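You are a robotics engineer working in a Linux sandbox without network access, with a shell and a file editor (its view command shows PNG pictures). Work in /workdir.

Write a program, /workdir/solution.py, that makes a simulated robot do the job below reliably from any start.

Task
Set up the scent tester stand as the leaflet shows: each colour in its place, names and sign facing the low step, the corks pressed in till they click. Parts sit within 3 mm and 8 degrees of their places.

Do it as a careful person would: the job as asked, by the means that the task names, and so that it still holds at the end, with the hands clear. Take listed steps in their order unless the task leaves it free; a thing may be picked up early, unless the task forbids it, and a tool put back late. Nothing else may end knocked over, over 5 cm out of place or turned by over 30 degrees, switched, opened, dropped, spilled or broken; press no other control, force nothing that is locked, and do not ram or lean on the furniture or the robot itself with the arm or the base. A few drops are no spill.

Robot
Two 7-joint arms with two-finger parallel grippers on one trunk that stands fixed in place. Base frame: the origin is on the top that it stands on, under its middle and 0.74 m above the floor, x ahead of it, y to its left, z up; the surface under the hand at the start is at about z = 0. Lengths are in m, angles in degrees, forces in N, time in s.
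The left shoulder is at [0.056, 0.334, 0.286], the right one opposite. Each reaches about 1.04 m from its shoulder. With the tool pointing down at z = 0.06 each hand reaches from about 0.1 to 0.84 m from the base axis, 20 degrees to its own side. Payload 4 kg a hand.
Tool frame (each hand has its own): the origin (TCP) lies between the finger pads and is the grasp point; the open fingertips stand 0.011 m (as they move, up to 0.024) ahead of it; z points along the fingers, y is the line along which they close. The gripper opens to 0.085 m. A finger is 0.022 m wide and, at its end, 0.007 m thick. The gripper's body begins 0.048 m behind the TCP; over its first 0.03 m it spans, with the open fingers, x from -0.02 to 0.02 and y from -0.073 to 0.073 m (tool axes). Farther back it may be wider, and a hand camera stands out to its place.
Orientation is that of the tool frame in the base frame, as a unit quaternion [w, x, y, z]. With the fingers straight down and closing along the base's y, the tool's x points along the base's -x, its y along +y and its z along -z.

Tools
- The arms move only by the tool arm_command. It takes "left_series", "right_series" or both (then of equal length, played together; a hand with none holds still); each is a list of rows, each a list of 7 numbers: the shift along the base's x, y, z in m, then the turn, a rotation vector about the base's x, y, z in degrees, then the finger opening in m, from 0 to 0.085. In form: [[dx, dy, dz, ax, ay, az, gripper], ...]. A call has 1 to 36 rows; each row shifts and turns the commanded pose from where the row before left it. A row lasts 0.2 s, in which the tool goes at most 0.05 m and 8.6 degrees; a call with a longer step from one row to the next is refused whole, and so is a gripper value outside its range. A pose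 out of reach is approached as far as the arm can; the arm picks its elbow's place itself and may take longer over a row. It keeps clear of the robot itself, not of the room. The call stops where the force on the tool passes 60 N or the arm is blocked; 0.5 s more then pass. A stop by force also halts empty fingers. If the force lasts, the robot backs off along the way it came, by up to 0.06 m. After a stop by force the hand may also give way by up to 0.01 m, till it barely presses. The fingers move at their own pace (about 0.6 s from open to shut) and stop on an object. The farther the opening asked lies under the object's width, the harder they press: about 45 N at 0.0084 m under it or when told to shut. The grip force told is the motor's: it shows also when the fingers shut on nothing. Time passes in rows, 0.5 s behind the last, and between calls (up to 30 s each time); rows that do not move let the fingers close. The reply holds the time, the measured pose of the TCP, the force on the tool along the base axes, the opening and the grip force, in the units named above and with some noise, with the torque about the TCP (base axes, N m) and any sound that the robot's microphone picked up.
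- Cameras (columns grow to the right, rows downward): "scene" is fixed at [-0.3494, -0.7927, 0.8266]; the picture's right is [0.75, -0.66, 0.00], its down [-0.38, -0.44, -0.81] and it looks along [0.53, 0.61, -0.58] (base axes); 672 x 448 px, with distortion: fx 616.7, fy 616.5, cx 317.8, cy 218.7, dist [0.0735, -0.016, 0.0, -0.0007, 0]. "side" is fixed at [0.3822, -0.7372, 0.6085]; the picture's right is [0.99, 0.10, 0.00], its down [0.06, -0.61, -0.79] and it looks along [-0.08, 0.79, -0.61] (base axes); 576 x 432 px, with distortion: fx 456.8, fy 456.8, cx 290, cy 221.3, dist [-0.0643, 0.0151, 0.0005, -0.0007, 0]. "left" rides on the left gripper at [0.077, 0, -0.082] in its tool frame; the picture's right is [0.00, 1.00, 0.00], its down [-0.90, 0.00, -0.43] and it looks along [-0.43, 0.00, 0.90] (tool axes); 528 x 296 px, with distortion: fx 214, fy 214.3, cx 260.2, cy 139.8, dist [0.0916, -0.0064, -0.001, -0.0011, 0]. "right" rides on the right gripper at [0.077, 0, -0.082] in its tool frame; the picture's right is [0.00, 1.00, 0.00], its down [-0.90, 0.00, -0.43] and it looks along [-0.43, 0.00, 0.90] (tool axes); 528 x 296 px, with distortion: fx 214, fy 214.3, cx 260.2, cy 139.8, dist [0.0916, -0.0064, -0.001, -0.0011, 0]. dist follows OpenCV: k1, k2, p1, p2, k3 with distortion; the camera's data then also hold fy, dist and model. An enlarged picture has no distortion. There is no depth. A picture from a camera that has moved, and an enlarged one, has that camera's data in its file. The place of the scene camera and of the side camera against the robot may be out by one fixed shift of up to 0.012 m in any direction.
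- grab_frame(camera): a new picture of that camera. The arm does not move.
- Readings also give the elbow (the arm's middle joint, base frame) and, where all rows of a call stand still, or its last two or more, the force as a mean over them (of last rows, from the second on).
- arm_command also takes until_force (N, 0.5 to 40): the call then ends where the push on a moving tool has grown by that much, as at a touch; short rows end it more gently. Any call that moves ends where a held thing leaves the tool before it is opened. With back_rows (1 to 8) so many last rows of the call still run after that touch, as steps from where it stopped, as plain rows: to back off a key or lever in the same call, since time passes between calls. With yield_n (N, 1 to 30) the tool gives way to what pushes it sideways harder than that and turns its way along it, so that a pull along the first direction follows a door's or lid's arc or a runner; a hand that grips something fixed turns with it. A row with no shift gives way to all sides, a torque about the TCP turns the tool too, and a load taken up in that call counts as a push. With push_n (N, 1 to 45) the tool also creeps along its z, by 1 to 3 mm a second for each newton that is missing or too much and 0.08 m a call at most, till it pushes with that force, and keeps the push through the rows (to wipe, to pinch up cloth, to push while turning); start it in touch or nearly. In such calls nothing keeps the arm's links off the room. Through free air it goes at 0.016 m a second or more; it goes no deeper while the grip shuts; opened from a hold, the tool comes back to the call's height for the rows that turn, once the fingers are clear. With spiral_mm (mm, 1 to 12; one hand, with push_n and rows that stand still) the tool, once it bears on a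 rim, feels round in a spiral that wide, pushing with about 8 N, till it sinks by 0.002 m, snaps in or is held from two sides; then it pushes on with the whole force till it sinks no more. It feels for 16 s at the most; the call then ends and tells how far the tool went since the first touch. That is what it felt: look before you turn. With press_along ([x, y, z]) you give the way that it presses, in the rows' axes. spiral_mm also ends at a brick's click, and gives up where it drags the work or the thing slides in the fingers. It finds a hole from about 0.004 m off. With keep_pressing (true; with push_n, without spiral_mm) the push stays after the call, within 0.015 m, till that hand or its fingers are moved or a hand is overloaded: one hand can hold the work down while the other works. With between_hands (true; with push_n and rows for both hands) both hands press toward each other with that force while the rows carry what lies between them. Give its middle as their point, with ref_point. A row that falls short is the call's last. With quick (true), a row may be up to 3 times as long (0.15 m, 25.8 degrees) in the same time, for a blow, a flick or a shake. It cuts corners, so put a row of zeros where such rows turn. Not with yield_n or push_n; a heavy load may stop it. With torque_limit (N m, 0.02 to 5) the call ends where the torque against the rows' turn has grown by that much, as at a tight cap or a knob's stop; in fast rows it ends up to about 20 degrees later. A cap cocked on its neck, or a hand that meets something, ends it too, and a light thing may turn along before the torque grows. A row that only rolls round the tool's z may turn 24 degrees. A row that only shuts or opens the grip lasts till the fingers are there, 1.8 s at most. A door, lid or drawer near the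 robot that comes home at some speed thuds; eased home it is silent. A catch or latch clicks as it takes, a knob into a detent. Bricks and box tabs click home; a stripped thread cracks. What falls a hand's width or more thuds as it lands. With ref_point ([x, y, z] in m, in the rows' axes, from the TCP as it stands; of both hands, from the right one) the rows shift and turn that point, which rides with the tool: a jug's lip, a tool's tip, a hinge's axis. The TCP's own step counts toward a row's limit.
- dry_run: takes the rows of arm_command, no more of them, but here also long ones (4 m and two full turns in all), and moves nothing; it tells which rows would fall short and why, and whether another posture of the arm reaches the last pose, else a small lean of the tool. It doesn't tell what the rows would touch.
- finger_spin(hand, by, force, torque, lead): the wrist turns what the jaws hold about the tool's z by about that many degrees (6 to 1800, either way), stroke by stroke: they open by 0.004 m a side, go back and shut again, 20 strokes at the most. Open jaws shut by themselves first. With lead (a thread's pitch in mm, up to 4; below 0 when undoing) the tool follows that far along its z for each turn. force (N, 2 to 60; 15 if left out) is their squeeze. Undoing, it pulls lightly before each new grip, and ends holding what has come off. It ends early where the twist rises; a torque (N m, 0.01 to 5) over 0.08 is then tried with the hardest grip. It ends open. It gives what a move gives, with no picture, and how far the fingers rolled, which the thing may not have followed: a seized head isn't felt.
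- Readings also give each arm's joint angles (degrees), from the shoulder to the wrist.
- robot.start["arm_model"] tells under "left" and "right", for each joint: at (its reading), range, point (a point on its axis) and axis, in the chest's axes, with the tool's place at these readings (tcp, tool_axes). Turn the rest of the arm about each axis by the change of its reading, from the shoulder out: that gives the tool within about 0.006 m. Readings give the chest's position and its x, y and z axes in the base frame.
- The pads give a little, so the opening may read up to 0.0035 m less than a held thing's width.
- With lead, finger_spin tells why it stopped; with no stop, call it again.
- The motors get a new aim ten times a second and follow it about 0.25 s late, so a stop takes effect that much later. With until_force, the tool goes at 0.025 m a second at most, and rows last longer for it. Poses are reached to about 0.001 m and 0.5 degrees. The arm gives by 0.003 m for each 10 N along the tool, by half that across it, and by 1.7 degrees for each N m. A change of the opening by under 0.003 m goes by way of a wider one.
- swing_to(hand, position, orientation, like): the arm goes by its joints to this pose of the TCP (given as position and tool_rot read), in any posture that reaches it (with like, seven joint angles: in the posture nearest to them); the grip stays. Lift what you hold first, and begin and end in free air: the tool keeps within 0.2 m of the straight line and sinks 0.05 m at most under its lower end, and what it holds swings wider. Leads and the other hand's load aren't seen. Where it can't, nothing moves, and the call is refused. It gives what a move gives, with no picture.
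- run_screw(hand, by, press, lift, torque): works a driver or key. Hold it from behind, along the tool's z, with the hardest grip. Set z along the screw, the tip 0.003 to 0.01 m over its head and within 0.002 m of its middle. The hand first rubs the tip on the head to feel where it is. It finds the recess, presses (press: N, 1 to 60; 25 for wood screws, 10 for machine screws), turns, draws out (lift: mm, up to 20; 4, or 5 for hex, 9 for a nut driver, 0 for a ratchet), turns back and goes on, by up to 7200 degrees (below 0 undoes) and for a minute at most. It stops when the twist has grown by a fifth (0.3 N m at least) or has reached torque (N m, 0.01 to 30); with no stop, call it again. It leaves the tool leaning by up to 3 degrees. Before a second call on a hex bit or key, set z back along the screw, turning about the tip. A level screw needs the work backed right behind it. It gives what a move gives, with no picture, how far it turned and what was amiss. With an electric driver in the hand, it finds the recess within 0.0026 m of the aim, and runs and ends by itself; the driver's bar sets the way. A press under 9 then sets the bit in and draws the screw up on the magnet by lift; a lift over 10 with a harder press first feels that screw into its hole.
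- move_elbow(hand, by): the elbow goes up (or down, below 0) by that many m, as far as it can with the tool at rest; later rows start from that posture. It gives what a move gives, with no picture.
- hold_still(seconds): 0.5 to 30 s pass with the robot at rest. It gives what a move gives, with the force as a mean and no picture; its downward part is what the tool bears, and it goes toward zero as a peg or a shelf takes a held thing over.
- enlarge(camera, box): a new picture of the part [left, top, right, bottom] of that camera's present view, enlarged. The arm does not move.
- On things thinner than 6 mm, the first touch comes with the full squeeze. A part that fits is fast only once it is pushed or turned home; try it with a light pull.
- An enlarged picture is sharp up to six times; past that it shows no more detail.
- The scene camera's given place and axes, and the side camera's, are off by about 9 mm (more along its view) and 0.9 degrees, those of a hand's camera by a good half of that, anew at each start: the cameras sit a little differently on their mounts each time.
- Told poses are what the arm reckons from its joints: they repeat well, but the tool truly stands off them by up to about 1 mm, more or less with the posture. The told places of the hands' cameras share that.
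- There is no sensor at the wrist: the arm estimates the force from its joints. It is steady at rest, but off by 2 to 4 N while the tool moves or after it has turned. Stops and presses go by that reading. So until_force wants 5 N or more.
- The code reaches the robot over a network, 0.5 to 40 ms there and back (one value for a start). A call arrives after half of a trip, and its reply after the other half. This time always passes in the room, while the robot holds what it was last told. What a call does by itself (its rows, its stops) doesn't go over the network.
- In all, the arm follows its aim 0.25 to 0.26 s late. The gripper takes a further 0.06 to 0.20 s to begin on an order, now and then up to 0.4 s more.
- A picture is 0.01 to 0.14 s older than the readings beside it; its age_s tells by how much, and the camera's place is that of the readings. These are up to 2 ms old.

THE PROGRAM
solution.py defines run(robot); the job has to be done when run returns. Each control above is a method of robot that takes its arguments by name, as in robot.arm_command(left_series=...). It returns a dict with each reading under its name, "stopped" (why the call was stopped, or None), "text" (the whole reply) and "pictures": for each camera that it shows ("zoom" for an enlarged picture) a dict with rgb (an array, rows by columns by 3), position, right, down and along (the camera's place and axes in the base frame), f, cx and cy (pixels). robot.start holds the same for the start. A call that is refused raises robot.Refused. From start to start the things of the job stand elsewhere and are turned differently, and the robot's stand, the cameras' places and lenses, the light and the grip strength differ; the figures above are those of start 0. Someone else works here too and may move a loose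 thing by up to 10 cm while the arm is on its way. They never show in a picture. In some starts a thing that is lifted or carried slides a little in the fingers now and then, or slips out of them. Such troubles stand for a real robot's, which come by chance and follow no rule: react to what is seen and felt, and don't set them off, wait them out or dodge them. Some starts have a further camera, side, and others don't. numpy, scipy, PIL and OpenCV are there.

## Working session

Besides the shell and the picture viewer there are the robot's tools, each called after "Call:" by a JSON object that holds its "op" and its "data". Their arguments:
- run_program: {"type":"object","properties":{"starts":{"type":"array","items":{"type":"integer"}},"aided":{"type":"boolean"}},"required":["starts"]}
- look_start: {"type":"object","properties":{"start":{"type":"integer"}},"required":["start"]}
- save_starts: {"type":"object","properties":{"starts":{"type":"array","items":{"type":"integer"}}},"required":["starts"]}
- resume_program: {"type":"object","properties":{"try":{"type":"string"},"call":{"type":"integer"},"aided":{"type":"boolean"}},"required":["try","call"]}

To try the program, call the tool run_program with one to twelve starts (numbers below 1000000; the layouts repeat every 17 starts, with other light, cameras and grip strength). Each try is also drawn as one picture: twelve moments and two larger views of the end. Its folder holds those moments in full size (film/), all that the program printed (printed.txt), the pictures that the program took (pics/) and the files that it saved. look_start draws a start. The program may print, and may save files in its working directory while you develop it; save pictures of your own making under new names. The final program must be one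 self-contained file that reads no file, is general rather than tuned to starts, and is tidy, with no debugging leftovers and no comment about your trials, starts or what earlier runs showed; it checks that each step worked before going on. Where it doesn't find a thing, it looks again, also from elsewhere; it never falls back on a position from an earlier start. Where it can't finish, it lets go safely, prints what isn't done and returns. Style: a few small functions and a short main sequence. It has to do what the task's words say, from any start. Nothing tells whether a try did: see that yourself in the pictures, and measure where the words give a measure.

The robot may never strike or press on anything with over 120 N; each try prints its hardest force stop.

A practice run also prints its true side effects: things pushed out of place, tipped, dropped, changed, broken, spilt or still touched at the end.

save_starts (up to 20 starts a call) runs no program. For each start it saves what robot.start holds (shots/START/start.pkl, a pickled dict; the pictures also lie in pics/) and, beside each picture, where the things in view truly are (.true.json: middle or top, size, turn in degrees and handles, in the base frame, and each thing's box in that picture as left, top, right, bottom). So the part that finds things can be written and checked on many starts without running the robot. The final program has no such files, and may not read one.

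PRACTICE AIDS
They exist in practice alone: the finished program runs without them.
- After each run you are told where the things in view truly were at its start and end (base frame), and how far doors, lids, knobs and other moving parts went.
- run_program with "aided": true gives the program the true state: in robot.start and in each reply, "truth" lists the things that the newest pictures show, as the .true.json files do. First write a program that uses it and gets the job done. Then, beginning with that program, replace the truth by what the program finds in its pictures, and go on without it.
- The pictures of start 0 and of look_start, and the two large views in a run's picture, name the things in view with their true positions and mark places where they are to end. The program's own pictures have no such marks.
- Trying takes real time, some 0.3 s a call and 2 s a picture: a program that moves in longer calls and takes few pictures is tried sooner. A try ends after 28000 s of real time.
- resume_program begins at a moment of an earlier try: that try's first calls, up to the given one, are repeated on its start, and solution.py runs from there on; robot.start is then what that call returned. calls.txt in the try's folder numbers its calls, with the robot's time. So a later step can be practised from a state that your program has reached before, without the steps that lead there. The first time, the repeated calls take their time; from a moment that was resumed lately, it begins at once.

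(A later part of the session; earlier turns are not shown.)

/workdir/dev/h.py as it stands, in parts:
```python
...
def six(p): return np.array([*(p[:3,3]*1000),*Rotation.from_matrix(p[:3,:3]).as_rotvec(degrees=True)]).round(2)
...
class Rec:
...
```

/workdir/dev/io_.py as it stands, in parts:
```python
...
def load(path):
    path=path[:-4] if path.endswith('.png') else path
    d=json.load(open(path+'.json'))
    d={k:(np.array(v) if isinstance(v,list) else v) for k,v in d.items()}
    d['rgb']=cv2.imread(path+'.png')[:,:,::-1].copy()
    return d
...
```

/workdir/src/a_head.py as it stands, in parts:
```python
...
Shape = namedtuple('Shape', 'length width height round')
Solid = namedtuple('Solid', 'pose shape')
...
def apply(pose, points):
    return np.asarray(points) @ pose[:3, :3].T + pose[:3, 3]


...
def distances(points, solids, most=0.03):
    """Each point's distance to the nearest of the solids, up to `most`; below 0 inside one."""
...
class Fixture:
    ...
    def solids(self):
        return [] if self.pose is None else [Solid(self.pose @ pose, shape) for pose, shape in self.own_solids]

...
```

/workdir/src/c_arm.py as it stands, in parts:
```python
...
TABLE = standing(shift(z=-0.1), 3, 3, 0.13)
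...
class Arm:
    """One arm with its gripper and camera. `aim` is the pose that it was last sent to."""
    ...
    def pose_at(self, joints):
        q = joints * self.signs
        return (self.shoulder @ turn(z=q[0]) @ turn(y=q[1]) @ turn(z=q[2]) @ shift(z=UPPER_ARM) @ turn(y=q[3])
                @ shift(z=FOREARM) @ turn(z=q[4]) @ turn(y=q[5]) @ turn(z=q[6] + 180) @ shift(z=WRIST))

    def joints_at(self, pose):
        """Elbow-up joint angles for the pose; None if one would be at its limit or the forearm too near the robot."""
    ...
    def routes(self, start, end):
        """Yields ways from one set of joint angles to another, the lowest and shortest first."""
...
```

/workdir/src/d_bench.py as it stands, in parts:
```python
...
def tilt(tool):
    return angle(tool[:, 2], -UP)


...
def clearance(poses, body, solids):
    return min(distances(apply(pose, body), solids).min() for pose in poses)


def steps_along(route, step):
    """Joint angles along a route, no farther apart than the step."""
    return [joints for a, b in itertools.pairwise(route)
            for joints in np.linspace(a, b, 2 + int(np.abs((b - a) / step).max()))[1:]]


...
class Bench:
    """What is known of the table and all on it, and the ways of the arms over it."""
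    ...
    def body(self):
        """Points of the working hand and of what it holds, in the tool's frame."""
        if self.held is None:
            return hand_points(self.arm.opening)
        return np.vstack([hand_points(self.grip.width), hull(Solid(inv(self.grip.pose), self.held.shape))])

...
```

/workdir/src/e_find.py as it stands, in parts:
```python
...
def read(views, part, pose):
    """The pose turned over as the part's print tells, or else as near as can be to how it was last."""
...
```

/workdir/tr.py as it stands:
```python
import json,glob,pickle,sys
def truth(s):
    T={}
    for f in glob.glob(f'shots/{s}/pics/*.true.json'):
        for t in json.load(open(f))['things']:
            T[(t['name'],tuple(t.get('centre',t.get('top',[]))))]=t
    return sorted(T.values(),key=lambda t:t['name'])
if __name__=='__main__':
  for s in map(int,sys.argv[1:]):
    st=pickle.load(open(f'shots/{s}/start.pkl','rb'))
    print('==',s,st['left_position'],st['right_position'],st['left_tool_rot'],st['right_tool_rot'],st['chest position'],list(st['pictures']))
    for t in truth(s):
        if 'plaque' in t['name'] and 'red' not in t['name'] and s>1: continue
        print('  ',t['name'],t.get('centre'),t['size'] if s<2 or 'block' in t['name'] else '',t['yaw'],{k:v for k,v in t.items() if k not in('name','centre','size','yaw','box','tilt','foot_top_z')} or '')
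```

```bash
cd /workdir && cat src/e_find.py
```

```text
# ---------------------------------------------------------------- finding things

MIDDLE = shift(0.3, 0, 0.02)
FLIPS = [turn(), turn(x=180), turn(y=180), turn(z=180)]
FACES = np.array([turn(), turn(x=180), turn(x=90), turn(x=-90), turn(y=90), turn(y=-90)])
# Where a spot lies in the tool's frame for a wide and for a close look at it.
WIDE, CLOSE = shift(-0.07, 0, 0.225), shift(-0.08, 0, 0.11)
# A patch of each part that bears writing or holes: its pose, with z outward, and its half sizes.
PRINTS = {'plaque': (shift(0, -0.0025, 0.006) @ turn(x=90), 0.015, 0.005),
          'sign': (shift(0, -0.0025, 0.018) @ turn(x=90), 0.03, 0.018), 'shaker': (shift(z=0.024), 0.012, 0.012)}
SURE, INKED = 0.3, 7


def around(pose, half):
    return pose[:3, 3] + corners((-half, half), (-half, half), (-0.02, 0.02))


def sweep(bench, x):
    """Views of the table from along the working arm's side of it."""
    views = []
    for y in (0.38, 0.22, 0.06, -0.1):
        bench.travel(upright(x, y * bench.arm.side, 0.32, -90 * bench.arm.side))
        views.append(bench.arm.look())
    return views


def calibrate(bench):
    """Finds how the working hand's camera sits, and the block's exact pose, from views of the block."""
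    arm, block, views = bench.arm, bench.block.pose, []
    outward = heading(block[:3, 3] - arm.shoulder[:3, 3])
    for yaw, aside in ((-90, 0.05), (-90, -0.05), (0, 0), (90, 0)):
        pose = upright(*block[:2, 3], 0.19, outward + yaw * arm.side) @ shift(0.025, aside)
        if arm.joints_at(pose) is not None and clearance([pose], bench.body(), bench.solids()) > 0.01:
            bench.travel(pose)
            views.append(arm.look(apply(block, BLOCK_EDGES[:, 0])))
    if len(views) < 2:
        raise Trouble('the block was not found')

    def moved(x):
        return block @ nudge([x[6], x[7], 0, 0, 0, x[8]])

    x, share = fit(lambda x: [(view.remount(x[:6]), placed(moved(x), BLOCK_EDGES)) for view in views],
                   np.array([4, 4, 6, 0.5, 0.5, 0.5, 10, 10, 3]), [20, 16, 12, 8, 6, 4, 3, 2, 2])
    note('calib', arm.name, len(views), x, round(share, 2), xyy(moved(x)))
    if share < 0.75:
        raise Trouble('the block was not found')
    arm.mount, bench.block.pose = x[:6], moved(x)


def find_leaflet(mosaic):
    pose = mosaic.search(LEAFLET_LINES, range(-110, -69, 2))
    return fit_pose(mosaic.views, LEAFLET_EDGES, pose, (20, 5, 0, 0, 0, 2), (16, 8, 4, 2, 2))[0]


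def by_colour(mosaic, models):
    """Which of the models has which of the plan's colours."""
    scores = np.reshape([[mosaic.likeness(model, colour) for colour in PLAN] for model in models], (-1, len(PLAN)))
    note('  colours', {list(PLAN)[j]: round(float(scores[i, j]), 2) for i, j in zip(*linear_sum_assignment(-scores))})
    return {list(PLAN)[j]: i for i, j in zip(*linear_sum_assignment(-scores))}


def find_plates(mosaic, rack):
    """The poses of the sign and of the plaques in the rack, as lists by kind and colour."""
    slots = [rack @ slot for slot in RACK_SLOTS]
    colours = by_colour(mosaic, [placed(slot, line((-0.02, 0, 0.009), (0.02, 0, 0.009), 0.002)) for slot in slots])
    return {('sign', None): [rack @ RACK_SIGN], **{('plaque', colour): [slots[k]] for colour, k in colours.items()}}


def find_round(mosaic, solids):
    """The poses of the round parts that stand on the table, as lists by kind and colour."""
    def tops(kind, colour=None, least=0.7):
        return [resting(kind, x, y, 0) for score, x, y in mosaic.tops(kind)
                if score > least and distances(np.array([[x, y, 0.01]]), solids)[0] > 0.01
                and (not colour or mosaic.likeness(ring(0.006, SHAPES[kind].height, x, y), colour) > 0.4)]

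    jars = tops('jar', 'white')
    colours = by_colour(mosaic, [placed(jar, ring(0.016, 0.019)) for jar in jars])
    return {('cork', 'tan'): tops('cork', 'tan'), ('shaker', None): tops('shaker', least=0.9),
            **{('jar', colour): [jars[k]] for colour, k in colours.items()}}


def survey(bench, x):
    """Finds the block, the leaflet, the rack and the parts. Parts that do not show are noted as lost."""
    views = []
    for arm in bench.arms:
        bench.use(arm)
        new = sweep(bench, x)
        arm.white = np.median([view.white for view in new], axis=0)
        if not views:
            mosaic = Mosaic(new)
            bench.block.pose, bench.leaflet.pose = mosaic.search(BLOCK_EDGES), find_leaflet(mosaic)
        calibrate(bench)
        views += [view.remount(arm.mount) for view in new]
    mosaic = Mosaic(views)
    bench.leaflet.pose = find_leaflet(mosaic)
    rack, share = fit_pose(views, FULL_RACK_EDGES, mosaic.search(FULL_RACK_EDGES), (3, 3, 0, 0, 0, 2))
    note('rack', xyy(rack), round(share, 2), 'leaflet', xyy(bench.leaflet.pose))
    if share < 0.5:
        raise Trouble('the rack was not found')
    bench.rack.pose = rack
    found = find_plates(mosaic, rack) | find_round(mosaic, bench.solids())
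    for kind, colour in SEATS:
        key = kind, 'tan' if kind == 'cork' else colour
        bench.parts.append(Part(*key, found[key].pop(0)) if found.get(key) else Part(*key, MIDDLE, lost=True))
    note('stock', [(p.kind, p.colour, *(p.pose[:2, 3] * 1000).round().astype(int).tolist(), *['LOST'] * p.lost) for p in bench.parts if p.shape.round or p.lost])


def look_round(bench, spot, place, points=None):
    """Views of a spot from four sides, as far as the nearer hand can get there."""
    if bench.arm.side * spot[1, 3] < -0.1:
        bench.use(bench.arms[int(spot[1, 3] < 0)])
    arm, views = bench.arm, []
    arm.grip(0.085)
    for yaw in (-135, -45, 45, 135):
        best = upright(*spot[:3, 3], heading((spot - arm.shoulder)[:3, 3]) + yaw) @ inv(place)
        for pose in (shift(*share * (arm.ready - best)[:3, 3]) @ best for share in np.linspace(0, 1, 16)):
            if arm.joints_at(pose) is not None and clearance([pose], bench.body(), bench.solids()) > 0.025:
                bench.travel(pose)
                views.append(bench.look(points))
                break
    return views


def refit(bench, spot):
    """Looks where the block or the rack under a spot is exactly. Returns how it has shifted."""
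    fixture = next((fixture for fixture in (bench.block, bench.rack) if fixture.bears(spot)), None)
    if fixture is None:
        return np.eye(4)
    pose, share = fit_fixture([bench.look(around(spot, 0.07))], fixture, bench.parts_on(fixture), fixture.pose)
    note('  refit', 'block' if fixture is bench.block else 'rack', six(inv(fixture.pose) @ pose)[[0, 1, 5]], round(share, 2))
    fixture.lost = share < 0.5
    if fixture.lost:
        raise Trouble('the block or the rack is not where it was')
    return bench.place(fixture, pose)


def find_fixture(bench, fixture):
    """Finds the block or the rack again."""
    views = look_round(bench, fixture.pose, WIDE)
    rough = Mosaic(views).search(fixture.edges, heading(fixture.pose[:, 0]) + np.arange(-60, 61, 3))
    pose, share = fit_fixture(views, fixture, bench.parts_on(fixture), rough)
    note('  found fixture', six(inv(fixture.pose) @ pose), round(share, 2))
    if share < 0.5:
        raise Trouble('the block or the rack was not found')
    bench.place(fixture, pose)


def confirm(bench, part, reach):
    """Looks whether the part is about where it should be, a round one within reach (mm), and notes its pose."""
    refit(bench, part.pose)
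    frame, spread = None, (reach, reach, 0, 0, 0, 0) if part.shape.round else (1.5, 1.5, 0, 0, 0, 1)
    lies = not part.shape.round and angle(part.pose[:, 2], UP) > 15
    if not part.shape.round and not lies:
        frame, spread = part.pose @ shift(z=HOLE / 2 - part.shape.height / 2), (1, 0.5, 0, 7, 0, 1)
    view = bench.look(around(part.pose, part.shape.length / 2 + 0.012), at=part)
    seen = fit_part([view], part, part.pose, spread, frame, bench.solids(but=part))
    note('  confirm', six(inv(part.pose) @ seen.pose), round(seen.mean, 2), truth_of(part, seen.pose))
    part.lost = seen.mean < (0 if lies else SURE)
    if seen.mean > SURE and frame is None:
        part.pose = seen.pose


def fallen_poses(bench, part, spot, spread, count):
    """Random poses in which a part may have come to rest round a spot, most of them on one of its faces."""
    poses = nudge(RANDOM.uniform(-180, 180, (count, 1)) * np.eye(6)[5]) @ FACES[RANDOM.integers(6, size=count)]
    poses[::4, :3, :3] = Rotation.random(len(poses[::4]), RANDOM).as_matrix()
    poses[:, :3, 3] = RANDOM.normal(spot[:3, 3], spread, (count, 3))
    on_table = -(poses[:, 2, :3] @ hull(Solid(np.eye(4), part.shape)).T).min(axis=1)
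    aloft = distances(poses[:, :3, 3] * (1, 1, 0), bench.block.solids + bench.rack.solids) < part.shape.length / 5
    poses[:, 2, 3] = np.where(aloft, np.abs(poses[:, 2, 3]) % 0.1, on_table)
    return poses[distances(poses[:, :3, 3], bench.solids()) > 0]


def levelled(pose):
    """The pose turned by the least that puts its steepest axis upright."""
    axis = pose[:3, np.abs(pose[2, :3]).argmax()]
    level = pose.copy()
    level[:3, :3] = Rotation.align_vectors(UP, axis * np.sign(axis[2]))[0].as_matrix() @ pose[:3, :3]
    return level


def lowest(part, pose):
    return hull(Solid(pose, part.shape))[:, 2].min()


def fit_at_rest(views, part, rough):
    """Fits a part near a rough pose: once level, and once askew, which counts for a little less."""
    askew = fit_part(views, part, rough, (1, 1, 1, 3, 3, 3), rough)
    pose = levelled(askew.pose @ turn(z=heading(askew.pose[2]) * part.shape.round))
    aloft = lowest(part, pose) > 0.004
    level = fit_part(views, part, pose if aloft else raised(pose, -lowest(part, pose)), (1, 1, aloft, 0, 0, 2))
    return level, askew._replace(score=0.9 * askew.score)


def seek(bench, views, part, spot, spread, count):
    """Sightings of a part that may lie in any way round a spot, the likeliest first."""
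    model, sightings = COARSE[part.kind], []
    poses = ranked(views, model, fallen_poses(bench, part, spot, spread, count), 0.003, part.colour)[0][:600]
    while len(poses) and len(sightings) < 16:
        alike = (norm(poses[:, :3, 3] - poses[0, :3, 3], axis=1) < 0.015) & (np.abs(poses[:, :3, 2] @ poses[0, :3, 2]) > 0.8)
        rough = search(views, model, poses[alike][:40], (5, 5, 5, 15, 15, 15), part.colour, blur=0.002)
        for flip in FLIPS[:1 + part.shape.round]:
            sightings += fit_at_rest(views, part, rough @ flip)
        poses = poses[~alike]
    return sorted((seen for seen in sightings if lowest(part, seen.pose) > -0.003
                   and distances(seen.pose[None, :3, 3], bench.solids())[0] > 0), key=lambda seen: -seen.score)


def ink(views, kind, pose):
    """How strong the strokes are where the part's print should be; None if no view shows that."""
    patch, half_x, half_y = PRINTS[kind]
    x, y = np.meshgrid(np.arange(-half_x, half_x, 0.0008), np.linspace(-half_y, half_y, 12))
    points, found = apply(pose @ patch, np.dstack([x, y, 0 * x])), []
    for view in views:
        seen = view.shows(points + 0.01 * (pose @ patch)[:3, 2])[:, 1:]
        if angle((view.pose - pose)[:, 3] / gap(view.pose, pose), (pose @ patch)[:, 2]) < 72 and seen.mean() > 0.5:
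            found.append(norm(np.diff(view.sample(view.project(points)), axis=1), axis=2)[seen].mean())
    return max(found, default=None)


def read(views, part, pose):
    """The pose turned over as the part's print tells, or else as near as can be to how it was last."""
    poses = sorted((pose @ flip for flip in FLIPS), key=lambda other: -np.sum(other[:3, :3] * part.pose[:3, :3]))
    inks = [ink(views, part.kind, other) for other in poses]
    note('  inks', [value and round(float(value), 1) for value in inks])
    best = np.argmax([INKED if value is None else value for value in inks])
    part.unread = inks[best] is None
    return poses[best]


def examine(bench, part, spot):
    """Looks closely from all sides whether the part is at this spot, and how it lies there."""
    part.lost = True
    views = look_round(bench, spot, CLOSE, around(spot, part.shape.length / 2 + 0.02))
    sightings = seek(bench, views, part, spot, 0.004, 20000)
    for seen in sightings[:1]: note('  close', six(seen.pose), round(seen.score), round(seen.mean, 2), 'next', [(round(s.score), round(angle(s.pose[:, 2], seen.pose[:, 2]))) for s in sightings[1:6]])
    if not sightings or sightings[0].mean < SURE:
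        return
    pose = read(views, part, sightings[0].pose) if part.kind in PRINTS else sightings[0].pose
    for other in bench.known():
        other.lost = not other.done and distances(apply(pose, FINE[part.kind][:, 0]), [other.solid]).min() < -0.003
    part.pose, part.lost = pose @ turn(z=(heading(pose[2]) + 90) * part.shape.round), False
    note('  settled', six(part.pose), 'unread' * part.unread, truth_of(part, part.pose))


def locate(bench, part):
    """Searches for a lost part: round where it was last, then all over the table."""
    tried = []
    for x, y in [part.pose[:2, 3], *itertools.product((0.15, 0.45), (-0.35, 0, 0.35)), (0.62, -0.35)]:
        spot = shift(x, y, 0.02)
        sightings = seek(bench, look_round(bench, spot, WIDE), part, spot, 0.09, 300000)
        for rough in sightings:
            if rough.mean > SURE / 2 and rough.score > sightings[0].score / 2 and all(gap(rough.pose, old) > 0.015 for old in tried):
                note('  rough', six(rough.pose), round(rough.score), round(rough.mean, 2), truth_of(part, rough.pose))
                examine(bench, part, rough.pose)
                if not part.lost:
                    return
                tried.append(rough.pose)
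    raise Trouble('a part was not found')
```

```bash
cd /workdir && cat src/b_vision.py; cat dev/sim.py; cat build.sh final.py
```

```text
# ---------------------------------------------------------------- pictures

CAMERA = shift(0.077, 0, -0.082) @ turn(y=-25.5) @ turn(z=90)
CELL = 0.002
GRID = np.stack(np.meshgrid(np.arange(-0.16, 0.80, CELL), np.arange(-0.672, 0.672, CELL), indexing='ij'), axis=-1)
RANDOM = np.random.default_rng(0)
Sighting = namedtuple('Sighting', 'score pose share mean')


def on_plane(z):
    return np.dstack([GRID, np.full(GRID.shape[:2], z)])


def edge_field(across, along, scale):
    """Edge normals as doubled angles in complex form, of nearly unit length at a clear edge."""
    doubled = np.square((across + 1j * along) * scale).sum(axis=2)
    return (doubled / (np.abs(doubled) + 1)).astype(np.complex64)


def likeness(rgb, colour):
    """How like the named colour each pixel is: 1 within its ranges, and less the farther outside."""
    hue, saturation, value = np.moveaxis(cv2.cvtColor(rgb.astype(np.float32), cv2.COLOR_RGB2HSV), -1, 0)
    ranges = np.array(COLOURS[colour], np.float32)
    off = np.dstack([hue, saturation * value / (value + 0.25), value])[:, :, None] - ranges.mean(axis=2)
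    off[..., 0] = wrap(off[..., 0])
    outside = np.maximum(np.abs(off) - np.ptp(ranges, axis=2) / 2, 0) / (6, 0.06, 0.12)
    return 1 / (1 + np.square(outside).sum(axis=3).min(axis=2))


class View:
    """A picture from a hand's camera. `mount` is how the camera sits against its drawing."""

    def __init__(self, picture, tool, mount, white=None):
        self.data, self.tool, self.rgb = picture, tool, picture['rgb'].astype(np.float32)
        self.depth, self.maps = np.full(self.rgb.shape[:2], 9, np.float32), {}
        self.remount(mount)
        self.white = self.table_colour() if white is None else white

    def remount(self, mount):
        self.pose = self.tool @ CAMERA @ nudge(mount)
        return self

    def local(self, points):
        return (points - self.pose[:3, 3]) @ self.pose[:3, :3]

    def pixels(self, local):
        x, y = np.moveaxis(local[..., :2] / np.maximum(local[..., 2:], 1e-3), -1, 0)
        if 'dist' in self.data:
            k1, k2, p1, p2, k3 = self.data['dist']
            r = np.minimum(x * x + y * y, 3)
            g = 1 + r * (k1 + r * (k2 + r * k3))
            x, y = x * g + 2 * p1 * x * y + p2 * (r + 2 * x * x), y * g + p1 * (r + 2 * y * y) + 2 * p2 * x * y
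        u, v = self.data['f'] * x + self.data['cx'], self.data.get('fy', self.data['f']) * y + self.data['cy']
        return np.clip(np.stack([u, v], axis=-1), -1e4, 1e4)

    def project(self, points):
        return self.pixels(self.local(points))

    def sample(self, pixels):
        return cv2.remap(self.rgb, pixels.astype(np.float32), None, cv2.INTER_CUBIC, borderMode=cv2.BORDER_REPLICATE)

    def cells(self, local):
        """Where points in the camera's frame lie in the picture's arrays, and whether they are in sight."""
        u, v = np.moveaxis(np.rint(self.pixels(local)).astype(int), -1, 0)
        cells = v.clip(2, len(self.depth) - 3), u.clip(2, self.depth.shape[1] - 3)
        return cells, (cells[0] == v) & (cells[1] == u) & (local[..., 2] < self.depth[cells])

    def shows(self, points):
        return self.cells(self.local(points))[1]

    def hide(self, solids, depth=None):
        """Marks what lies behind these convex solids, each a set of points, as out of sight."""
        for points in map(self.local, solids):
            if points[:, 2].min() > 0:
                mask = np.zeros(self.depth.shape, np.uint8)
                cv2.fillConvexPoly(mask, cv2.convexHull(self.pixels(points).round().astype(np.int32)), 1)
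                mask = cv2.dilate(mask, np.ones((3, 3))) > 0
                self.depth[mask] = np.minimum(self.depth[mask], points[:, 2].mean() if depth is None else depth)
        return self

    def table_colour(self):
        return np.median(self.sample(self.project(on_plane(0)[80:350:4, 60:-60:4]))[
            self.shows(on_plane(0)[80:350:4, 60:-60:4])], axis=0)

    def edge_map(self, blur):
        if blur not in self.maps:
            image = cv2.GaussianBlur(self.rgb, (0, 0), blur)
            self.maps[blur] = edge_field(cv2.Scharr(image, -1, 1, 0), cv2.Scharr(image, -1, 0, 1), np.hypot(blur, 1) / 120)
        return self.maps[blur]

    def colour_map(self, colour):
        if colour not in self.maps:
            self.maps[colour] = likeness(cv2.GaussianBlur(self.rgb, (0, 0), 0.8) / self.white, colour)
        return self.maps[colour]


# ---------------------------------------------------------------- matching models to pictures


def match(view, model, poses, blur, colour=None):
    """For each pose, how much the picture, blurred by that length, speaks for the model being there."""
    poses = (inv(view.pose) @ poses).astype(np.float32)
    turns, middles = poses[:, :3, :3], poses[:, :3, 3]
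    which, rows = np.nonzero(visible(model, -np.einsum('nji,nj->ni', turns, middles)))
    out, along, inward = (np.einsum('nij,nj->ni', turns[which], model[:, k].astype(np.float32)[rows]) for k in (0, 1, 4))
    points = middles[which] + out
    cells, seen = view.cells(points)
    normals = np.cross(points, along)
    normals = np.square(normals[:, 0] + 1j * normals[:, 1])
    sigma = np.clip(round(2 * blur * view.data['f'] / np.median(norm(middles, axis=1))) / 2, 0.5, 12)
    scores = (view.edge_map(sigma)[cells] * normals.conj()).real / (np.abs(normals) + 1e-12)
    if colour:
        inside = view.colour_map(colour)[view.cells(points + inward)[0]]
        scores = (scores + 0.2) * (0.3 + 0.7 * inside) - 0.2
    return np.bincount(which, seen * (scores - 0.15), len(poses))


def ranked(views, model, poses, blur, colour=None):
    """The poses and their scores, the best first."""
    scores = np.concatenate([sum(match(view, model, some, blur, colour) for view in views)
                             for some in np.array_split(poses, 1 + len(poses) // 3000)])
    order = np.argsort(-scores)
    return poses[order], scores[order]


def search(views, model, poses, spread, colour=None, blur=0.0008, count=1200):
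    """Tries poses ever more closely round the best ones; returns the best of all. The spread, in
    mm and degrees along and about the model's axes, is 0 for what is known."""
    for k in range(4):
        steps = RANDOM.uniform(-1, 1, (count, 6)) * spread / 2.2 ** k
        poses = np.vstack([poses, poses[RANDOM.integers(len(poses), size=count)] @ nudge(steps)])
        poses = ranked(views, model, poses, blur / 1.4 ** k, colour)[0][:count // 30]
    return poses[0]


def find_edges(view, model, reach):
    """For each edge point: the strongest edge within reach (pixels), its normal and a weight."""
    pixels = view.project(model[:, 0])
    along = view.project(model[:, 0] + 1e-4 * model[:, 1]) - pixels
    along /= norm(along, axis=1, keepdims=True) + 1e-12
    normal = along[:, ::-1] * (-1, 1)
    steps = np.arange(-reach - 1.5, reach + 1.6, 0.5)
    probes = pixels[:, None] + steps[:, None] * normal[:, None]
    profile = sum(view.sample(probes + k * along[:, None]) for k in (-1, 0, 1)) / 3
    slope = (profile[:, 4:] - profile[:, :-4] + profile[:, 3:-1] - profile[:, 1:-3]) / 3
    strength = norm(slope, axis=2) * (model[:, 5, :1] * slope.sum(axis=2) >= 0)
    before, at, after, steps = strength[:, :-2], strength[:, 1:-1], strength[:, 2:], steps[3:-3]
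    peaks = at * (at >= before) * (at >= after) * (1 - 0.5 * (steps / reach) ** 2)
    k = np.arange(len(model)), peaks.argmax(axis=1)
    offset = steps[k[1]] + 0.25 * (before - after)[k] / np.minimum((before - 2 * at + after)[k], -1e-6)
    seen = view.shows(model[:, 0])
    found = seen & (peaks[k] > 4)
    return pixels + (found * offset)[:, None] * normal, normal, found * np.sqrt(np.minimum(at[k] / 25, 1)), seen


def fit(scene, spread, reaches):
    """Adjusts numbers (from 0, each expected within its spread) till scene(numbers), a list of
    (view, model), lies on the pictured edges. Returns them and the share of edges that do."""
    x = np.zeros(len(spread))
    for reach in reaches:
        targets = [find_edges(view, model, reach) for view, model in scene(x * spread)]
        weight, seen = (np.concatenate([t[k] for t in targets]) for k in (2, 3))

        def misses(x):
            return np.concatenate([((view.project(model[:, 0]) - t[0]) * t[1]).sum(axis=1)
                                   for (view, model), t in zip(scene(x * spread), targets)])

        x = least_squares(lambda x: np.append(weight * misses(x), 0.3 * x), x,
                          loss='cauchy', f_scale=max(reach / 5, 0.3), max_nfev=8).x
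    return x * spread, np.sum((weight > 0) & (np.abs(misses(x)) < 1)) / max(seen.sum(), 30)


def fit_pose(views, model, pose, spread, reaches=(4, 2, 2)):
    """Settles a pose that is nearly right; returns it and the share of edges that agree."""
    free = np.flatnonzero(spread)
    models = [model[visible(model, (inv(pose) @ view.pose)[:3, 3])] for view in views]

    def moved(x):
        return pose @ nudge(x @ np.eye(6)[free])

    x, share = fit(lambda x: [(view, placed(moved(x), own)) for view, own in zip(views, models)],
                   np.take(spread, free), reaches)
    return moved(x), share


def fit_part(views, part, pose, spread, frame=None, sunk_in=()):
    """Finds a part near a pose; returns a Sighting. The spread holds in the frame, or in the base's axes."""
    frame = shift(*pose[:3, 3]) if frame is None else frame
    own, model = inv(frame) @ pose, FINE[part.kind]
    model = placed(own, model[distances(apply(pose, model[:, 0]), sunk_in) > -0.001])
    frame = search(views, model, frame[None], spread, part.colour)
    frame, share = fit_pose(views, model, frame, np.minimum(spread, 0.5))
    score = ranked(views, model, frame[None], 0.0004, part.colour)[1][0]
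    count = sum(view.shows(apply(frame, model[visible(model, (inv(frame) @ view.pose)[:3, 3]), 0])).sum() for view in views)
    return Sighting(score, frame @ own, share, score / max(count, 30))


def fit_fixture(views, fixture, parts, pose):
    """Finds the block or the rack near a pose, by its edges and those of the parts on it. Returns
    its pose and the share of edges that agree."""
    own = [Part(part.kind, part.colour, inv(fixture.pose) @ part.pose) for part in parts]
    model = np.vstack([fixture.edges[distances(fixture.edges[:, 0], [part.solid for part in own]) > 0.003]]
                      + [placed(part.pose, COARSE[part.kind]) for part in own])
    model = model[distances(model[:, 0], fixture.own_solids + [part.solid for part in own]) > -0.0008]
    for _ in range(3):
        start, pose = pose, search(views, model, pose[None], (6, 6, 0, 0, 0, 1.5), count=500)
        if gap(start, pose) < 0.004:
            break
    return fit_pose(views, model, pose, (1, 1, 0, 0, 0, 1))


# ---------------------------------------------------------------- searching the table


class Mosaic:
    """Views laid over each other on level planes, the nearest camera counting most."""

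    def __init__(self, views):
        self.views, self.planes = views, {}

    def plane(self, z):
        """The edges and the colours at height z."""
        if z not in self.planes:
            points, field, colours, total = on_plane(z), 0, 0, 1e-6
            for view in self.views:
                image = view.sample(view.project(points))
                weight = view.shows(points) / np.square(points - view.pose[:3, 3]).sum(axis=2) ** 2
                field = field + weight * edge_field(cv2.Scharr(image, -1, 0, 1), cv2.Scharr(image, -1, 1, 0), 1 / 175)
                colours = colours + weight[..., None] * image / view.white
                total = total + weight
            self.planes[z] = (field / total).astype(np.complex64), (colours / total[..., None]).astype(np.float32)
        return self.planes[z]

    def likeness(self, model, colour):
        """How like the named colour the points of a level model are."""
        cells = ((model[:, 0, :2] - GRID[0, 0]) / CELL).round().astype(int).clip(0, np.array(GRID.shape[:2]) - 1)
        return likeness(self.plane(round(model[0, 0, 2], 3))[1][tuple(cells.T)][None], colour).mean()

    def matches(self, model, yaws):
        """Yields, for each yaw, how well the model's level edges match at each cell."""
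        heights = model[:, 0, 2].round(3)
        spectra = {z: fft.fft2(self.plane(z)[0]) for z in np.unique(heights)}
        for yaw in yaws:
            turned, total = placed(turn(z=yaw), model), 0
            for z, spectrum in spectra.items():
                rows, kernel = turned[heights == z], np.zeros_like(spectrum)
                np.add.at(kernel, tuple((rows[:, 0, :2] / CELL).round().astype(int).T),
                          -(rows[:, 1, 0] + 1j * rows[:, 1, 1]) ** 2)
                total = total + spectrum * fft.fft2(kernel).conj()
            yield fft.ifft2(total).real / len(model)

    def search(self, model, yaws=range(0, 360, 3)):
        """The pose on the table at which the model matches best."""
        _, cell, yaw = max((scores.max(), scores.argmax(), yaw) for yaw, scores in zip(yaws, self.matches(model, yaws)))
        return shift(*GRID.reshape(-1, 2)[cell]) @ turn(z=yaw)

    def dots(self):
        """How well the ring of twelve holes in the shaker's top matches at each cell."""
        x, y = np.mgrid[-8:9, -8:9] * CELL
        band = np.exp(-((np.hypot(x, y) - 0.014) / 0.0015) ** 2)
        band, wave = band / band.sum(), 12 * np.arctan2(y, x)
        grey = self.plane(SHAPES['shaker'].height)[1].mean(axis=2)
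        fine = grey - cv2.GaussianBlur(grey, (0, 0), 2)
        power = sum(cv2.filter2D(fine, -1, band * part(wave)) ** 2 for part in (np.cos, np.sin))
        return np.sqrt(2 * power / (cv2.filter2D(fine ** 2, -1, band) + 1e-4))

    def tops(self, kind):
        """Where the top of a round part of this kind may be, as (score, x, y), the clearest first."""
        model = np.vstack([ring(radius, SHAPES[kind].height) for radius, z, _ in RINGS[kind] if z > 0])
        scores = next(self.matches(model, [0])) + (self.dots() if kind == 'shaker' else 0)
        cells = np.argwhere((scores == ndimage.maximum_filter(scores, 15)) & (scores > 0.6))
        return sorted(((scores[i, j], *GRID[i, j]) for i, j in cells), reverse=True)
# kinematic dry run of the job, without pictures
exec(open('/workdir/dev/plan_test.py').read().split("if __name__")[0])
import copy
count={'swing':0}
def _set(arm,q):
    p=arm.pose_at(q); arm.reading=dict(arm.reading)
    arm.reading[arm.name+'_position']=p[:3,3]; arm.reading[arm.name+'_tool_rot']=Rotation.from_matrix(p[:3,:3]).as_quat(scalar_first=True); arm.reading[arm.name+'_joint angles']=np.array(q,float); arm.aim=p
def _swing(arm,q): count['swing']+=1; _set(arm,q)
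def _goto(arm,pose):
    q=arm.joints_at(pose)
    if q is None: raise Trouble('sim: out of reach')
    _set(arm,q)
Arm.swing=_swing
Arm.grip=lambda a,o: setattr(a,'opening',min(o,0.085))
Bench.look=lambda *a,**k: None
def sim_part(b,p,seat,steps):
    for k in range(6):
        pl=b.plan(p,seat); steps.append((round(pl.cost),'drag' if not pl.grip.width else 'seat' if pl.goal is seat else 'rest'))
        b.use(pl.arm); a=b.arm; a.grip(pl.grip.opening); b.travel(hover(pl.pick))
        if pl.grip.width:
            _goto(a,raised(pl.pick,HOVER)); b.held,b.grip=p,pl.grip; a.opening=0
            tool=tool_pose(a,p.kind,pl.goal,pl.grip,b.solids())[1]
            if tool is None: raise Trouble('put: no pose')
            b.travel(raised(tool,HOVER)); a.opening=pl.grip.opening; p.pose=tool@inv(pl.grip.pose); b.held=None; _goto(a,hover(tool))
        else:
            _goto(a,raised(pl.goal@inv(p.pose)@pl.pick,0.03)); p.pose=pl.goal
        if pl.goal is not seat or p.kind=='sign':
            p.lost=True; v=look_round(b,p.pose,CLOSE); p.lost=False
            if len(v)<4: steps.append(f'views{len(v)}')
        if pl.goal is seat: return
    raise Trouble('too many steps')
def fallen(b,p,seat,rng):
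    for _ in range(1000):
        s=rng.choice([0,0,0,0.3,0.6,1]); xy=p.pose[:2,3]*(1-s)+seat[:2,3]*s+rng.normal(0,0.04,2)
        pose=shift(*xy)@turn(z=rng.uniform(0,360))@FACES[rng.choice([2,3] if not p.shape.round else [1,2,2,3] if p.kind=='cork' else [2,3,2,3,1])]
        for z in (0,0.018):
            q=raised(pose,z-lowest(p,pose)+1e-4)
            if distances(apply(q,FINE[p.kind][:,0]),b.solids(but=p)).min()>0 and (z==0 or b.rack.bears(q)): return q
def start(run):
    b=bench_of(Rec(run)); b.arm=None
    for a in b.arms: _set(a,PARKED)
    b.use(b.arms[1]); return b
if __name__=='__main__':
  odds=float(sys.argv[1]); rng=np.random.default_rng(int(sys.argv[2]))
  for run in sys.argv[3:]:
    b=start(run); count['swing']=0; t0=time.time(); print('=====',run,flush=True)
    for key in SEATS:
        seat=b.block.pose@SEATS[key]
        p=min([p for p in b.parts if not p.done and p.kind==key[0] and p.colour in (key[1],'tan')],key=lambda p:gap(p.pose,seat))
        notes.clear(); steps=[]; drop=rng.random()<odds and p.kind!='sign'; t=time.time()
        try:
            if drop:
                p.pose=fallen(b,p,seat,rng); at=six(p.pose).round()
                p.lost=True; v=[len(look_round(b,p.pose,x)) for x in (WIDE,CLOSE)]; p.lost=False
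                if v!=[4,4]: steps.append(v)
            sim_part(b,p,seat,steps)
        except Trouble as e:
            steps.append(f'!!!! {e}'); b.held=None; _set(b.arm,b.arm.joints_at(b.arm.ready))
        tr=[n[1:] for n in notes if 'travel' in n[0]]
        if drop or tr or len(steps)>1: print(*key,at if drop else '',steps,tr,round(time.time()-t),flush=True)
        p.pose=seat; p.done=True
    b.use(None); print('swings',count['swing'],round(time.time()-t0))
#!/bin/sh
# ./build.sh [hook file]: development build
cd /workdir; cat src/[a-z]_*.py > solution.py
if [ -n "$1" ]; then sed "/^#HOOK/r $1" dev/tail.py >> solution.py; else cat dev/tail.py >> solution.py; fi
python3 -m py_compile solution.py
# builds the clean program from src
import glob,re
text=''.join(open(f).read() for f in sorted(glob.glob('/workdir/src/[a-z]_*.py')))
out=[l for l in text.splitlines(True) if not re.search(r'\bnote\(',l)]
open('/workdir/solution.py','w').write(''.join(out))
print(len(out),'lines; longest',max(map(len,out)))
```

```bash
cd /workdir && cat dev/plan_test.py; cat dev/h.py; ls runs | grep -E "^(009|011|012)"; cat dev/ed.py
```

```text
exec(open('/workdir/dev/h.py').read())
def bench_of(R):
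    m=Mosaic(R.survey()); b=Bench(R); b.block.pose,b.rack.pose,b.leaflet.pose=R.block,R.rack,R.leaflet
    found=find_plates(m,R.rack)|find_round(m,b.solids())
    for kind, colour in SEATS:
        key = kind, 'tan' if kind == 'cork' else colour
        b.parts.append(Part(*key, found[key].pop(0)) if found.get(key) else Part(*key, MIDDLE, lost=True))
    b.arm=b.arms[1]
    return b
notes=[]
def note(*a): notes.append(a)
if __name__=='__main__':
  for run in sys.argv[1:]:
    R=Rec(run); b=bench_of(R); print('=====',run); sw=0
    for key in SEATS:
        seat=b.block.pose@SEATS[key]
        p=min([p for p in b.parts if not p.done and p.kind==key[0] and p.colour in (key[1],'tan')],key=lambda p:gap(p.pose,seat))
        for k in range(4):
            t=time.time()
            try: pl=b.plan(p,seat)
            except Trouble as e: print(key,xyy(p.pose),e,'!!!!!!'); break
            sw+=pl.arm is not b.arm; b.arm=pl.arm
            if pl.cost>5 or time.time()-t>3: print(key,xyy(p.pose)[:2],*notes[-1],round(time.time()-t,1))
            p.pose=pl.goal
            if pl.goal is seat: break
        p.pose=seat; p.done=True
    print('switches',sw)
# offline harness: execs the sources, loads recorded calls
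import pickle,sys,glob,os,time,re
sys.path.insert(0,'/workdir')
for f in sorted(glob.glob('/workdir/src/[a-z]_*.py')): exec(compile(open(f).read(),f,'exec'))
from dev.io_ import save,tile
np.set_printoptions(precision=2,suppress=True,linewidth=200)
def note(*a): print(*a)
def xyy(p): return np.array([*(p[:3,3]*1000),heading(p[:,0])]).round(2)
def six(p): return np.array([*(p[:3,3]*1000),*Rotation.from_matrix(p[:3,:3]).as_rotvec(degrees=True)]).round(2)
def runs(*pre): return sorted(os.path.basename(d) for p in pre for d in glob.glob(f'/workdir/runs/{p}_*'))
class Rec:
    def __init__(s,run):
        s.run=run; s.start,s.rec=pickle.load(open(f'/workdir/runs/{run}/rec.pkl','rb'))
        s.log=open(f'/workdir/runs/{run}/log.txt').read()
        s.mount={'left':np.zeros(6),'right':np.zeros(6)}; s.white={'left':None,'right':None}
        if os.path.exists(f'/workdir/dev/cal/{run}.pkl'): s.mount,s.white,s.block,s.rack,s.leaflet=pickle.load(open(f'/workdir/dev/cal/{run}.pkl','rb'))
    def reading(s,n):
        for k in range(n-1,-1,-1):
            if isinstance(s.rec[k][2],dict) and 'left_position' in s.rec[k][2]: return s.rec[k][2]
        return s.start
    def truth(s,n):
        d={t['name']:t for t in s.start.get('truth') or []}
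        for _,_,r in s.rec[:n]:
            if isinstance(r,dict): d.update({t['name']:t for t in r.get('truth') or []})
        return d
    def cam(s,n): return s.rec[n-1][1]['camera']
    def arm(s,n,name=None):
        a=Arm(s,name or s.cam(n),[]); a.reading=s.reading(n); return a
    def view(s,n):
        name,kw,r=s.rec[n-1]; p=dict(list(r['pictures'].values())[0]); p['rgb']=cv2.imdecode(p['rgb'],1)
        a=s.arm(n); w=s.white[a.name]
        v=View(p,a.pose,s.mount[a.name],w if w is not None or name=='grab_frame' else np.ones(3)*150)
        return v.hide([apply(a.pose,q) for q in finger_solids(float(a.read('width')))],0)
    def pics(s): return [i+1 for i,(n,kw,r) in enumerate(s.rec) if n in('enlarge','grab_frame')]
    def survey(s): return [s.view(n) for n in s.pics() if s.rec[n-1][0]=='grab_frame'][:8]
def draw(v,model,pose=None,k=2,col=(0,255,0),im=None):
    if im is None: im=cv2.resize(v.rgb,None,fx=k,fy=k,interpolation=cv2.INTER_CUBIC).clip(0,255).astype(np.uint8)
    if pose is not None: model=placed(pose,model)
    model=model[visible(model,v.pose[:3,3])]
    for p,sn in zip(v.project(model[:,0]),v.shows(model[:,0])):
        if sn: cv2.circle(im,tuple((((p+.5)*k-.5)*16).astype(int).tolist()),14,col,-1,cv2.LINE_AA,4)
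    return im
KINDS={'scent tester':'jar','name plaque':'plaque','tester sign':'sign','steel shaker':'shaker','tester cork':'cork'}
def name_of(kind,colour):
    return {'plaque': f'{colour} name plaque', 'jar': f'{colour} scent tester', 'sign': 'tester sign', 'shaker': 'steel shaker','cork':'tester cork'}.get(kind)
def colour_for(kind,colour): return {'cork':'tan','sign':None,'shaker':None}.get(kind,colour)
def true_pose(t): return shift(*t['centre'])@turn(z=t['yaw'])
def truth_of(part,pose): return ''
def bench_at(run,n):
    R=Rec(run); st=eval([l.split(' ',1)[1] for l in open(f'/workdir/runs/{run}/states.txt') if l.split(' ',1)[0]==str(n)][-1])
    R.start={**R.start,**R.reading(n)}; b=Bench(R)
    for a,(m,w,o) in zip(b.arms,st['arms']):
        a.mount,a.white,a.opening=np.array(m),np.array(w,np.float32),o; R.mount[a.name],R.white[a.name]=a.mount,a.white
    b.arm=b.arms[st['arm']]
    for f,p in zip((b.block,b.rack,b.leaflet),st['fixtures']): f.pose=np.array(p)
    b.parts=[Part(k,c,np.array(p),l,u,d) for k,c,p,l,u,d in st['parts']]
    b.R,b.key=R,st['key']; b.seat=b.block.pose@SEATS[b.key]
    b.part=min([p for p in b.parts if not p.done and p.kind==b.key[0] and p.colour in (b.key[1],'tan')],key=lambda p:gap(p.pose,b.seat))
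    return b
009_start1
009_start11
009_start13
009_start2
009_start3
009_start6
009_start8
009_start9
011_start1
012_start0
012_start10
012_start12
012_start14
012_start15
012_start2
012_start3
012_start4
012_start5
012_start7
def edit(path, old, new):
    s = open(path).read()
    assert s.count(old) == 1, (path, old[:60], s.count(old))
    open(path, 'w').write(s.replace(old, new))
def cut(path, start, end, new=''):
    s = open(path).read()
    i = s.index(start); j = s.index(end, i)
    open(path, 'w').write(s[:i] + new + s[j:])
A,B,C,D,E,F=[f'/workdir/src/{n}.py' for n in ('a_head','b_vision','c_arm','d_bench','e_find','f_job')]
```

```bash
cd /workdir && python3 - <<'E'
s=open('dev/sim.py').read()
s=s.replace("def sim_part(","""_travel=Bench.travel
def _trav(b,goal):
    try: _travel(b,goal)
    except Trouble as e:
        import traceback
        n=len(glob.glob('/tmp/nfw_*.pkl'))
        pickle.dump(dict(run=run,arm=b.arm.name,q=b.arm.read('joint angles'),goal=goal,body=b.body(),solids=[(p,tuple(s)) for p,s in b.solids()],by=traceback.extract_stack()[-2].name,e=str(e)),open(f'/tmp/nfw_{os.getpid()}_{n}.pkl','wb'))
        raise
Bench.travel=_trav
def sim_part(""",1)
open('dev/sim.py','w').write(s)
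E
rm -f /tmp/nfw_*; export OMP_NUM_THREADS=1 OPENBLAS_NUM_THREADS=1
(timeout 560 python3 dev/sim.py 0.5 1 009_start6 012_start15 009_start2 012_start4 009_start8 012_start10 > /tmp/s1.txt 2>&1 &) ; timeout 560 python3 dev/sim.py 0.5 2 012_start2 012_start15 009_start6 012_start0 009_start3 012_start7 > /tmp/s2.txt 2>&1; sleep 5; grep -h -E '=====|!!!!' /tmp/s1.txt /tmp/s2.txt | cut -c1-260; ls /tmp/nfw_*
```

```text
===== 009_start6
plaque black [177. 309.  21. -84. -38.  38.] [(153, 'rest'), (131, 'rest'), (83, 'rest'), (31, 'seat'), '!!!! there is no free way'] [(-inf, [np.float64(0.028), np.float64(0.0128)], None)] 17
===== 012_start15
plaque black [330. 445.  21. -90.  -2.   2.] [(136, 'rest'), (132, 'rest'), (132, 'rest'), (132, 'rest'), (132, 'rest'), (132, 'rest'), '!!!! too many steps'] [] 22
===== 009_start2
jar green [   2. -101.   19.  -90.    3.   -3.] [(67, 'rest'), (20, 'seat'), '!!!! there is no free way'] [(-inf, [np.float64(0.028), np.float64(0.028)], None)] 9
===== 012_start4
plaque green [250. 438.   3. -90.  -6.   6.] ['!!!! no hand can get at it'] [] 2
===== 009_start8
plaque yellow [ 391.  265.   21.   -6.  124. -124.] [(137, 'rest'), (97, 'rest'), (0, 'drag'), (133, 'rest'), (93, 'rest'), (0, 'drag'), '!!!! too many steps'] [] 24
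===== 012_start10
===== 012_start2
jar green [ -14. -109.   19.  -61.  -81.   81.] [(20, 'seat'), '!!!! there is no free way'] [(-inf, [np.float64(0.028), np.float64(0.028)], None)] 2
===== 012_start15
jar purple [ 286. -246.   19.   90.  -11.  -11.] [(70, 'rest'), (22, 'seat'), '!!!! there is no free way'] [(-inf, [np.float64(0.028), np.float64(0.028)], None)] 12
cork green [ 42. 131.  10. 113. 140.   0.] [(86, 'rest'), '!!!! there is no free way'] [(-inf, [np.float64(0.028), np.float64(0.028)], None)] 20
===== 009_start6
plaque green [116. 389.   3.  83.  42.  42.] [[3, 3], '!!!! no hand can get at it'] [] 2
plaque purple [222. 299.  21.  49.  95.  95.] ['!!!! no hand can get at it'] [] 6
===== 012_start0
cork red  [(2, 'seat'), '!!!! there is no free way'] [(-inf, [np.float64(0.0016), np.float64(0.028)], None)] 0
===== 009_start3
plaque black [306. 238.  21. -50.  93. -93.] [(135, 'rest'), (153, 'rest'), (148, 'rest'), (147, 'rest'), '!!!! no hand can get at it'] [] 27
===== 012_start7
shaker None [223. 323.  22.  71.  67.  67.] [(24, 'seat'), '!!!! there is no free way'] [(-inf, [np.float64(0.0273), np.float64(0.0012)], None)] 2
/tmp/nfw_7879_1.pkl
/tmp/nfw_7879_4.pkl
/tmp/nfw_7880_0.pkl
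/tmp/nfw_7880_2.pkl
/tmp/nfw_7880_3.pkl
/tmp/nfw_7880_5.pkl
/tmp/nfw_7880_6.pkl
```

```bash
cd /workdir && cat > dev/nfw.py <<'E'
exec(open('/workdir/dev/h.py').read())
def note(*a): pass
for f in sorted(glob.glob('/tmp/nfw_*.pkl')):
    d=pickle.load(open(f,'rb')); R=Rec(d['run']); a=Arm(R,d['arm'],[]); solids=[Solid(p,Shape(*s)) for p,s in d['solids']]+[TABLE]
    q0,q1=d['q'],a.joints_at(d['goal'])
    print(f,d['run'],d['arm'],d['by'],d['e'],len(d['body']))
    print('  from',q0.round(),six(a.pose_at(q0))[:3].round(),'tilt',round(tilt(a.pose_at(q0))),'\n  to  ',q1.round(),six(d['goal'])[:3].round(),'tilt',round(tilt(d['goal'])))
    res=[]
    for route in a.routes(q0,q1):
        qs=steps_along(route,(3,3,5,3,5,5,10)); rooms=[clearance([a.pose_at(q)],d['body'],solids) for q in qs]
        k=int(np.argmin(rooms)); P=a.pose_at(qs[k]); j=int(np.argmin([distances(apply(P,d['body']),[s]).min() for s in solids]))
        res.append((round(rooms[k]*1000),len(route),f'{k}/{len(qs)}',j,six(P)[:3].round().tolist()))
    print('  ',len(res),sorted(res,reverse=True)[:4])
E
python3 dev/nfw.py
```

```text
/tmp/nfw_7879_1.pkl 009_start6 left sim_part there is no free way 1540
  from [  20.   42.    0.  119.   56.   54. -158.] [420. 420.  84.] tilt 45 
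  to   [127.  33.   0. 139.  48.  50.   9.] [112. 106. 109.] tilt 45
   64 [(-14, 5, '51/66', 2, [145.0, 125.0, 262.0]), (-14, 5, '51/66', 2, [145.0, 125.0, 262.0]), (-14, 5, '51/66', 2, [145.0, 125.0, 262.0]), (-15, 4, '50/65', 2, [145.0, 125.0, 262.0])]
/tmp/nfw_7879_4.pkl 009_start2 left sim_part there is no free way 1532
  from [  6.  -2.   0. 103.  -0.  80.  -6.] [350. 300. 340.] tilt 0 
  to   [ 33.  48.   0. 119.  66. -49. -15.] [ 380. -132.   86.] tilt 55
   64 [(-18, 5, '34/48', 8, [561.0, -62.0, 244.0]), (-20, 4, '29/44', 8, [557.0, -43.0, 244.0]), (-22, 5, '35/53', 10, [603.0, -13.0, 298.0]), (-32, 5, '38/52', 8, [583.0, -48.0, 215.0])]
/tmp/nfw_7880_0.pkl 012_start2 right sim_part there is no free way 1532
  from [  24.  -17.   -0.  127.   -0.   70. -140.] [ 217. -260.  270.] tilt 0 
  to   [159.  41.  -0. 119.  29.  62.  14.] [ -91. -132.   87.] tilt 45
   64 [(-30, 5, '45/65', 2, [-9.0, -61.0, 289.0]), (-30, 4, '39/52', 2, [16.0, -74.0, 189.0]), (-30, 4, '34/53', 2, [20.0, -110.0, 277.0]), (-30, 3, '34/53', 2, [22.0, -112.0, 252.0])]
/tmp/nfw_7880_2.pkl 012_start15 left sim_part there is no free way 1532
  from [  6.  -2.   0. 103.  -0.  80.  -6.] [350. 300. 340.] tilt 0 
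  to   [ 20.  48.   0. 119.  80. -52. -16.] [420. -52.  86.] tilt 55
   64 [(-41, 4, '30/42', 8, [596.0, 18.0, 194.0]), (-49, 5, '35/47', 8, [608.0, 13.0, 198.0]), (-57, 5, '41/52', 8, [610.0, -1.0, 189.0]), (-57, 3, '30/40', 8, [591.0, 19.0, 153.0])]
/tmp/nfw_7880_3.pkl 012_start15 left sim_part there is no free way 1532
  from [ 41. -11.   0. 140.  -0.  51. -81.] [186. 221. 193.] tilt 0 
  to   [159.  39.   0. 132.  34.  52.   7.] [-24. 152.  85.] tilt 45
   64 [(1, 4, '26/49', 2, [66.0, 164.0, 251.0]), (-1, 5, '29/52', 2, [66.0, 161.0, 265.0]), (-1, 4, '28/52', 2, [72.0, 165.0, 232.0]), (-1, 3, '25/49', 2, [72.0, 167.0, 215.0])]
/tmp/nfw_7880_5.pkl 012_start0 left sim_part there is no free way 1532
  from [96. 56.  0. 82. 42. 84. 33.] [221. -97. 110.] tilt 55 
  to   [72. 41.  0. 88. -0. 51. 33.] [ 224. -162.   95.] tilt 0
   64 [(2, 5, '1/60', 1, [221.0, -98.0, 170.0]), (2, 5, '1/58', 1, [221.0, -98.0, 170.0]), (2, 5, '1/57', 1, [221.0, -98.0, 170.0]), (2, 5, '1/37', 1, [221.0, -98.0, 170.0])]
/tmp/nfw_7880_6.pkl 012_start7 right sim_part there is no free way 1556
  from [ 59.  65.  -0.  48. -39.  76. 136.] [231. 320.  91.] tilt 38 
  to   [92. 55. -0. 86. 54. 74. 38.] [281. 137. 105.] tilt 55
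   64 [(2, 5, '63/65', 0, [281.0, 139.0, 135.0]), (2, 5, '59/61', 0, [281.0, 139.0, 135.0]), (2, 5, '57/59', 0, [281.0, 139.0, 135.0]), (2, 5, '48/50', 0, [281.0, 139.0, 135.0])]
```

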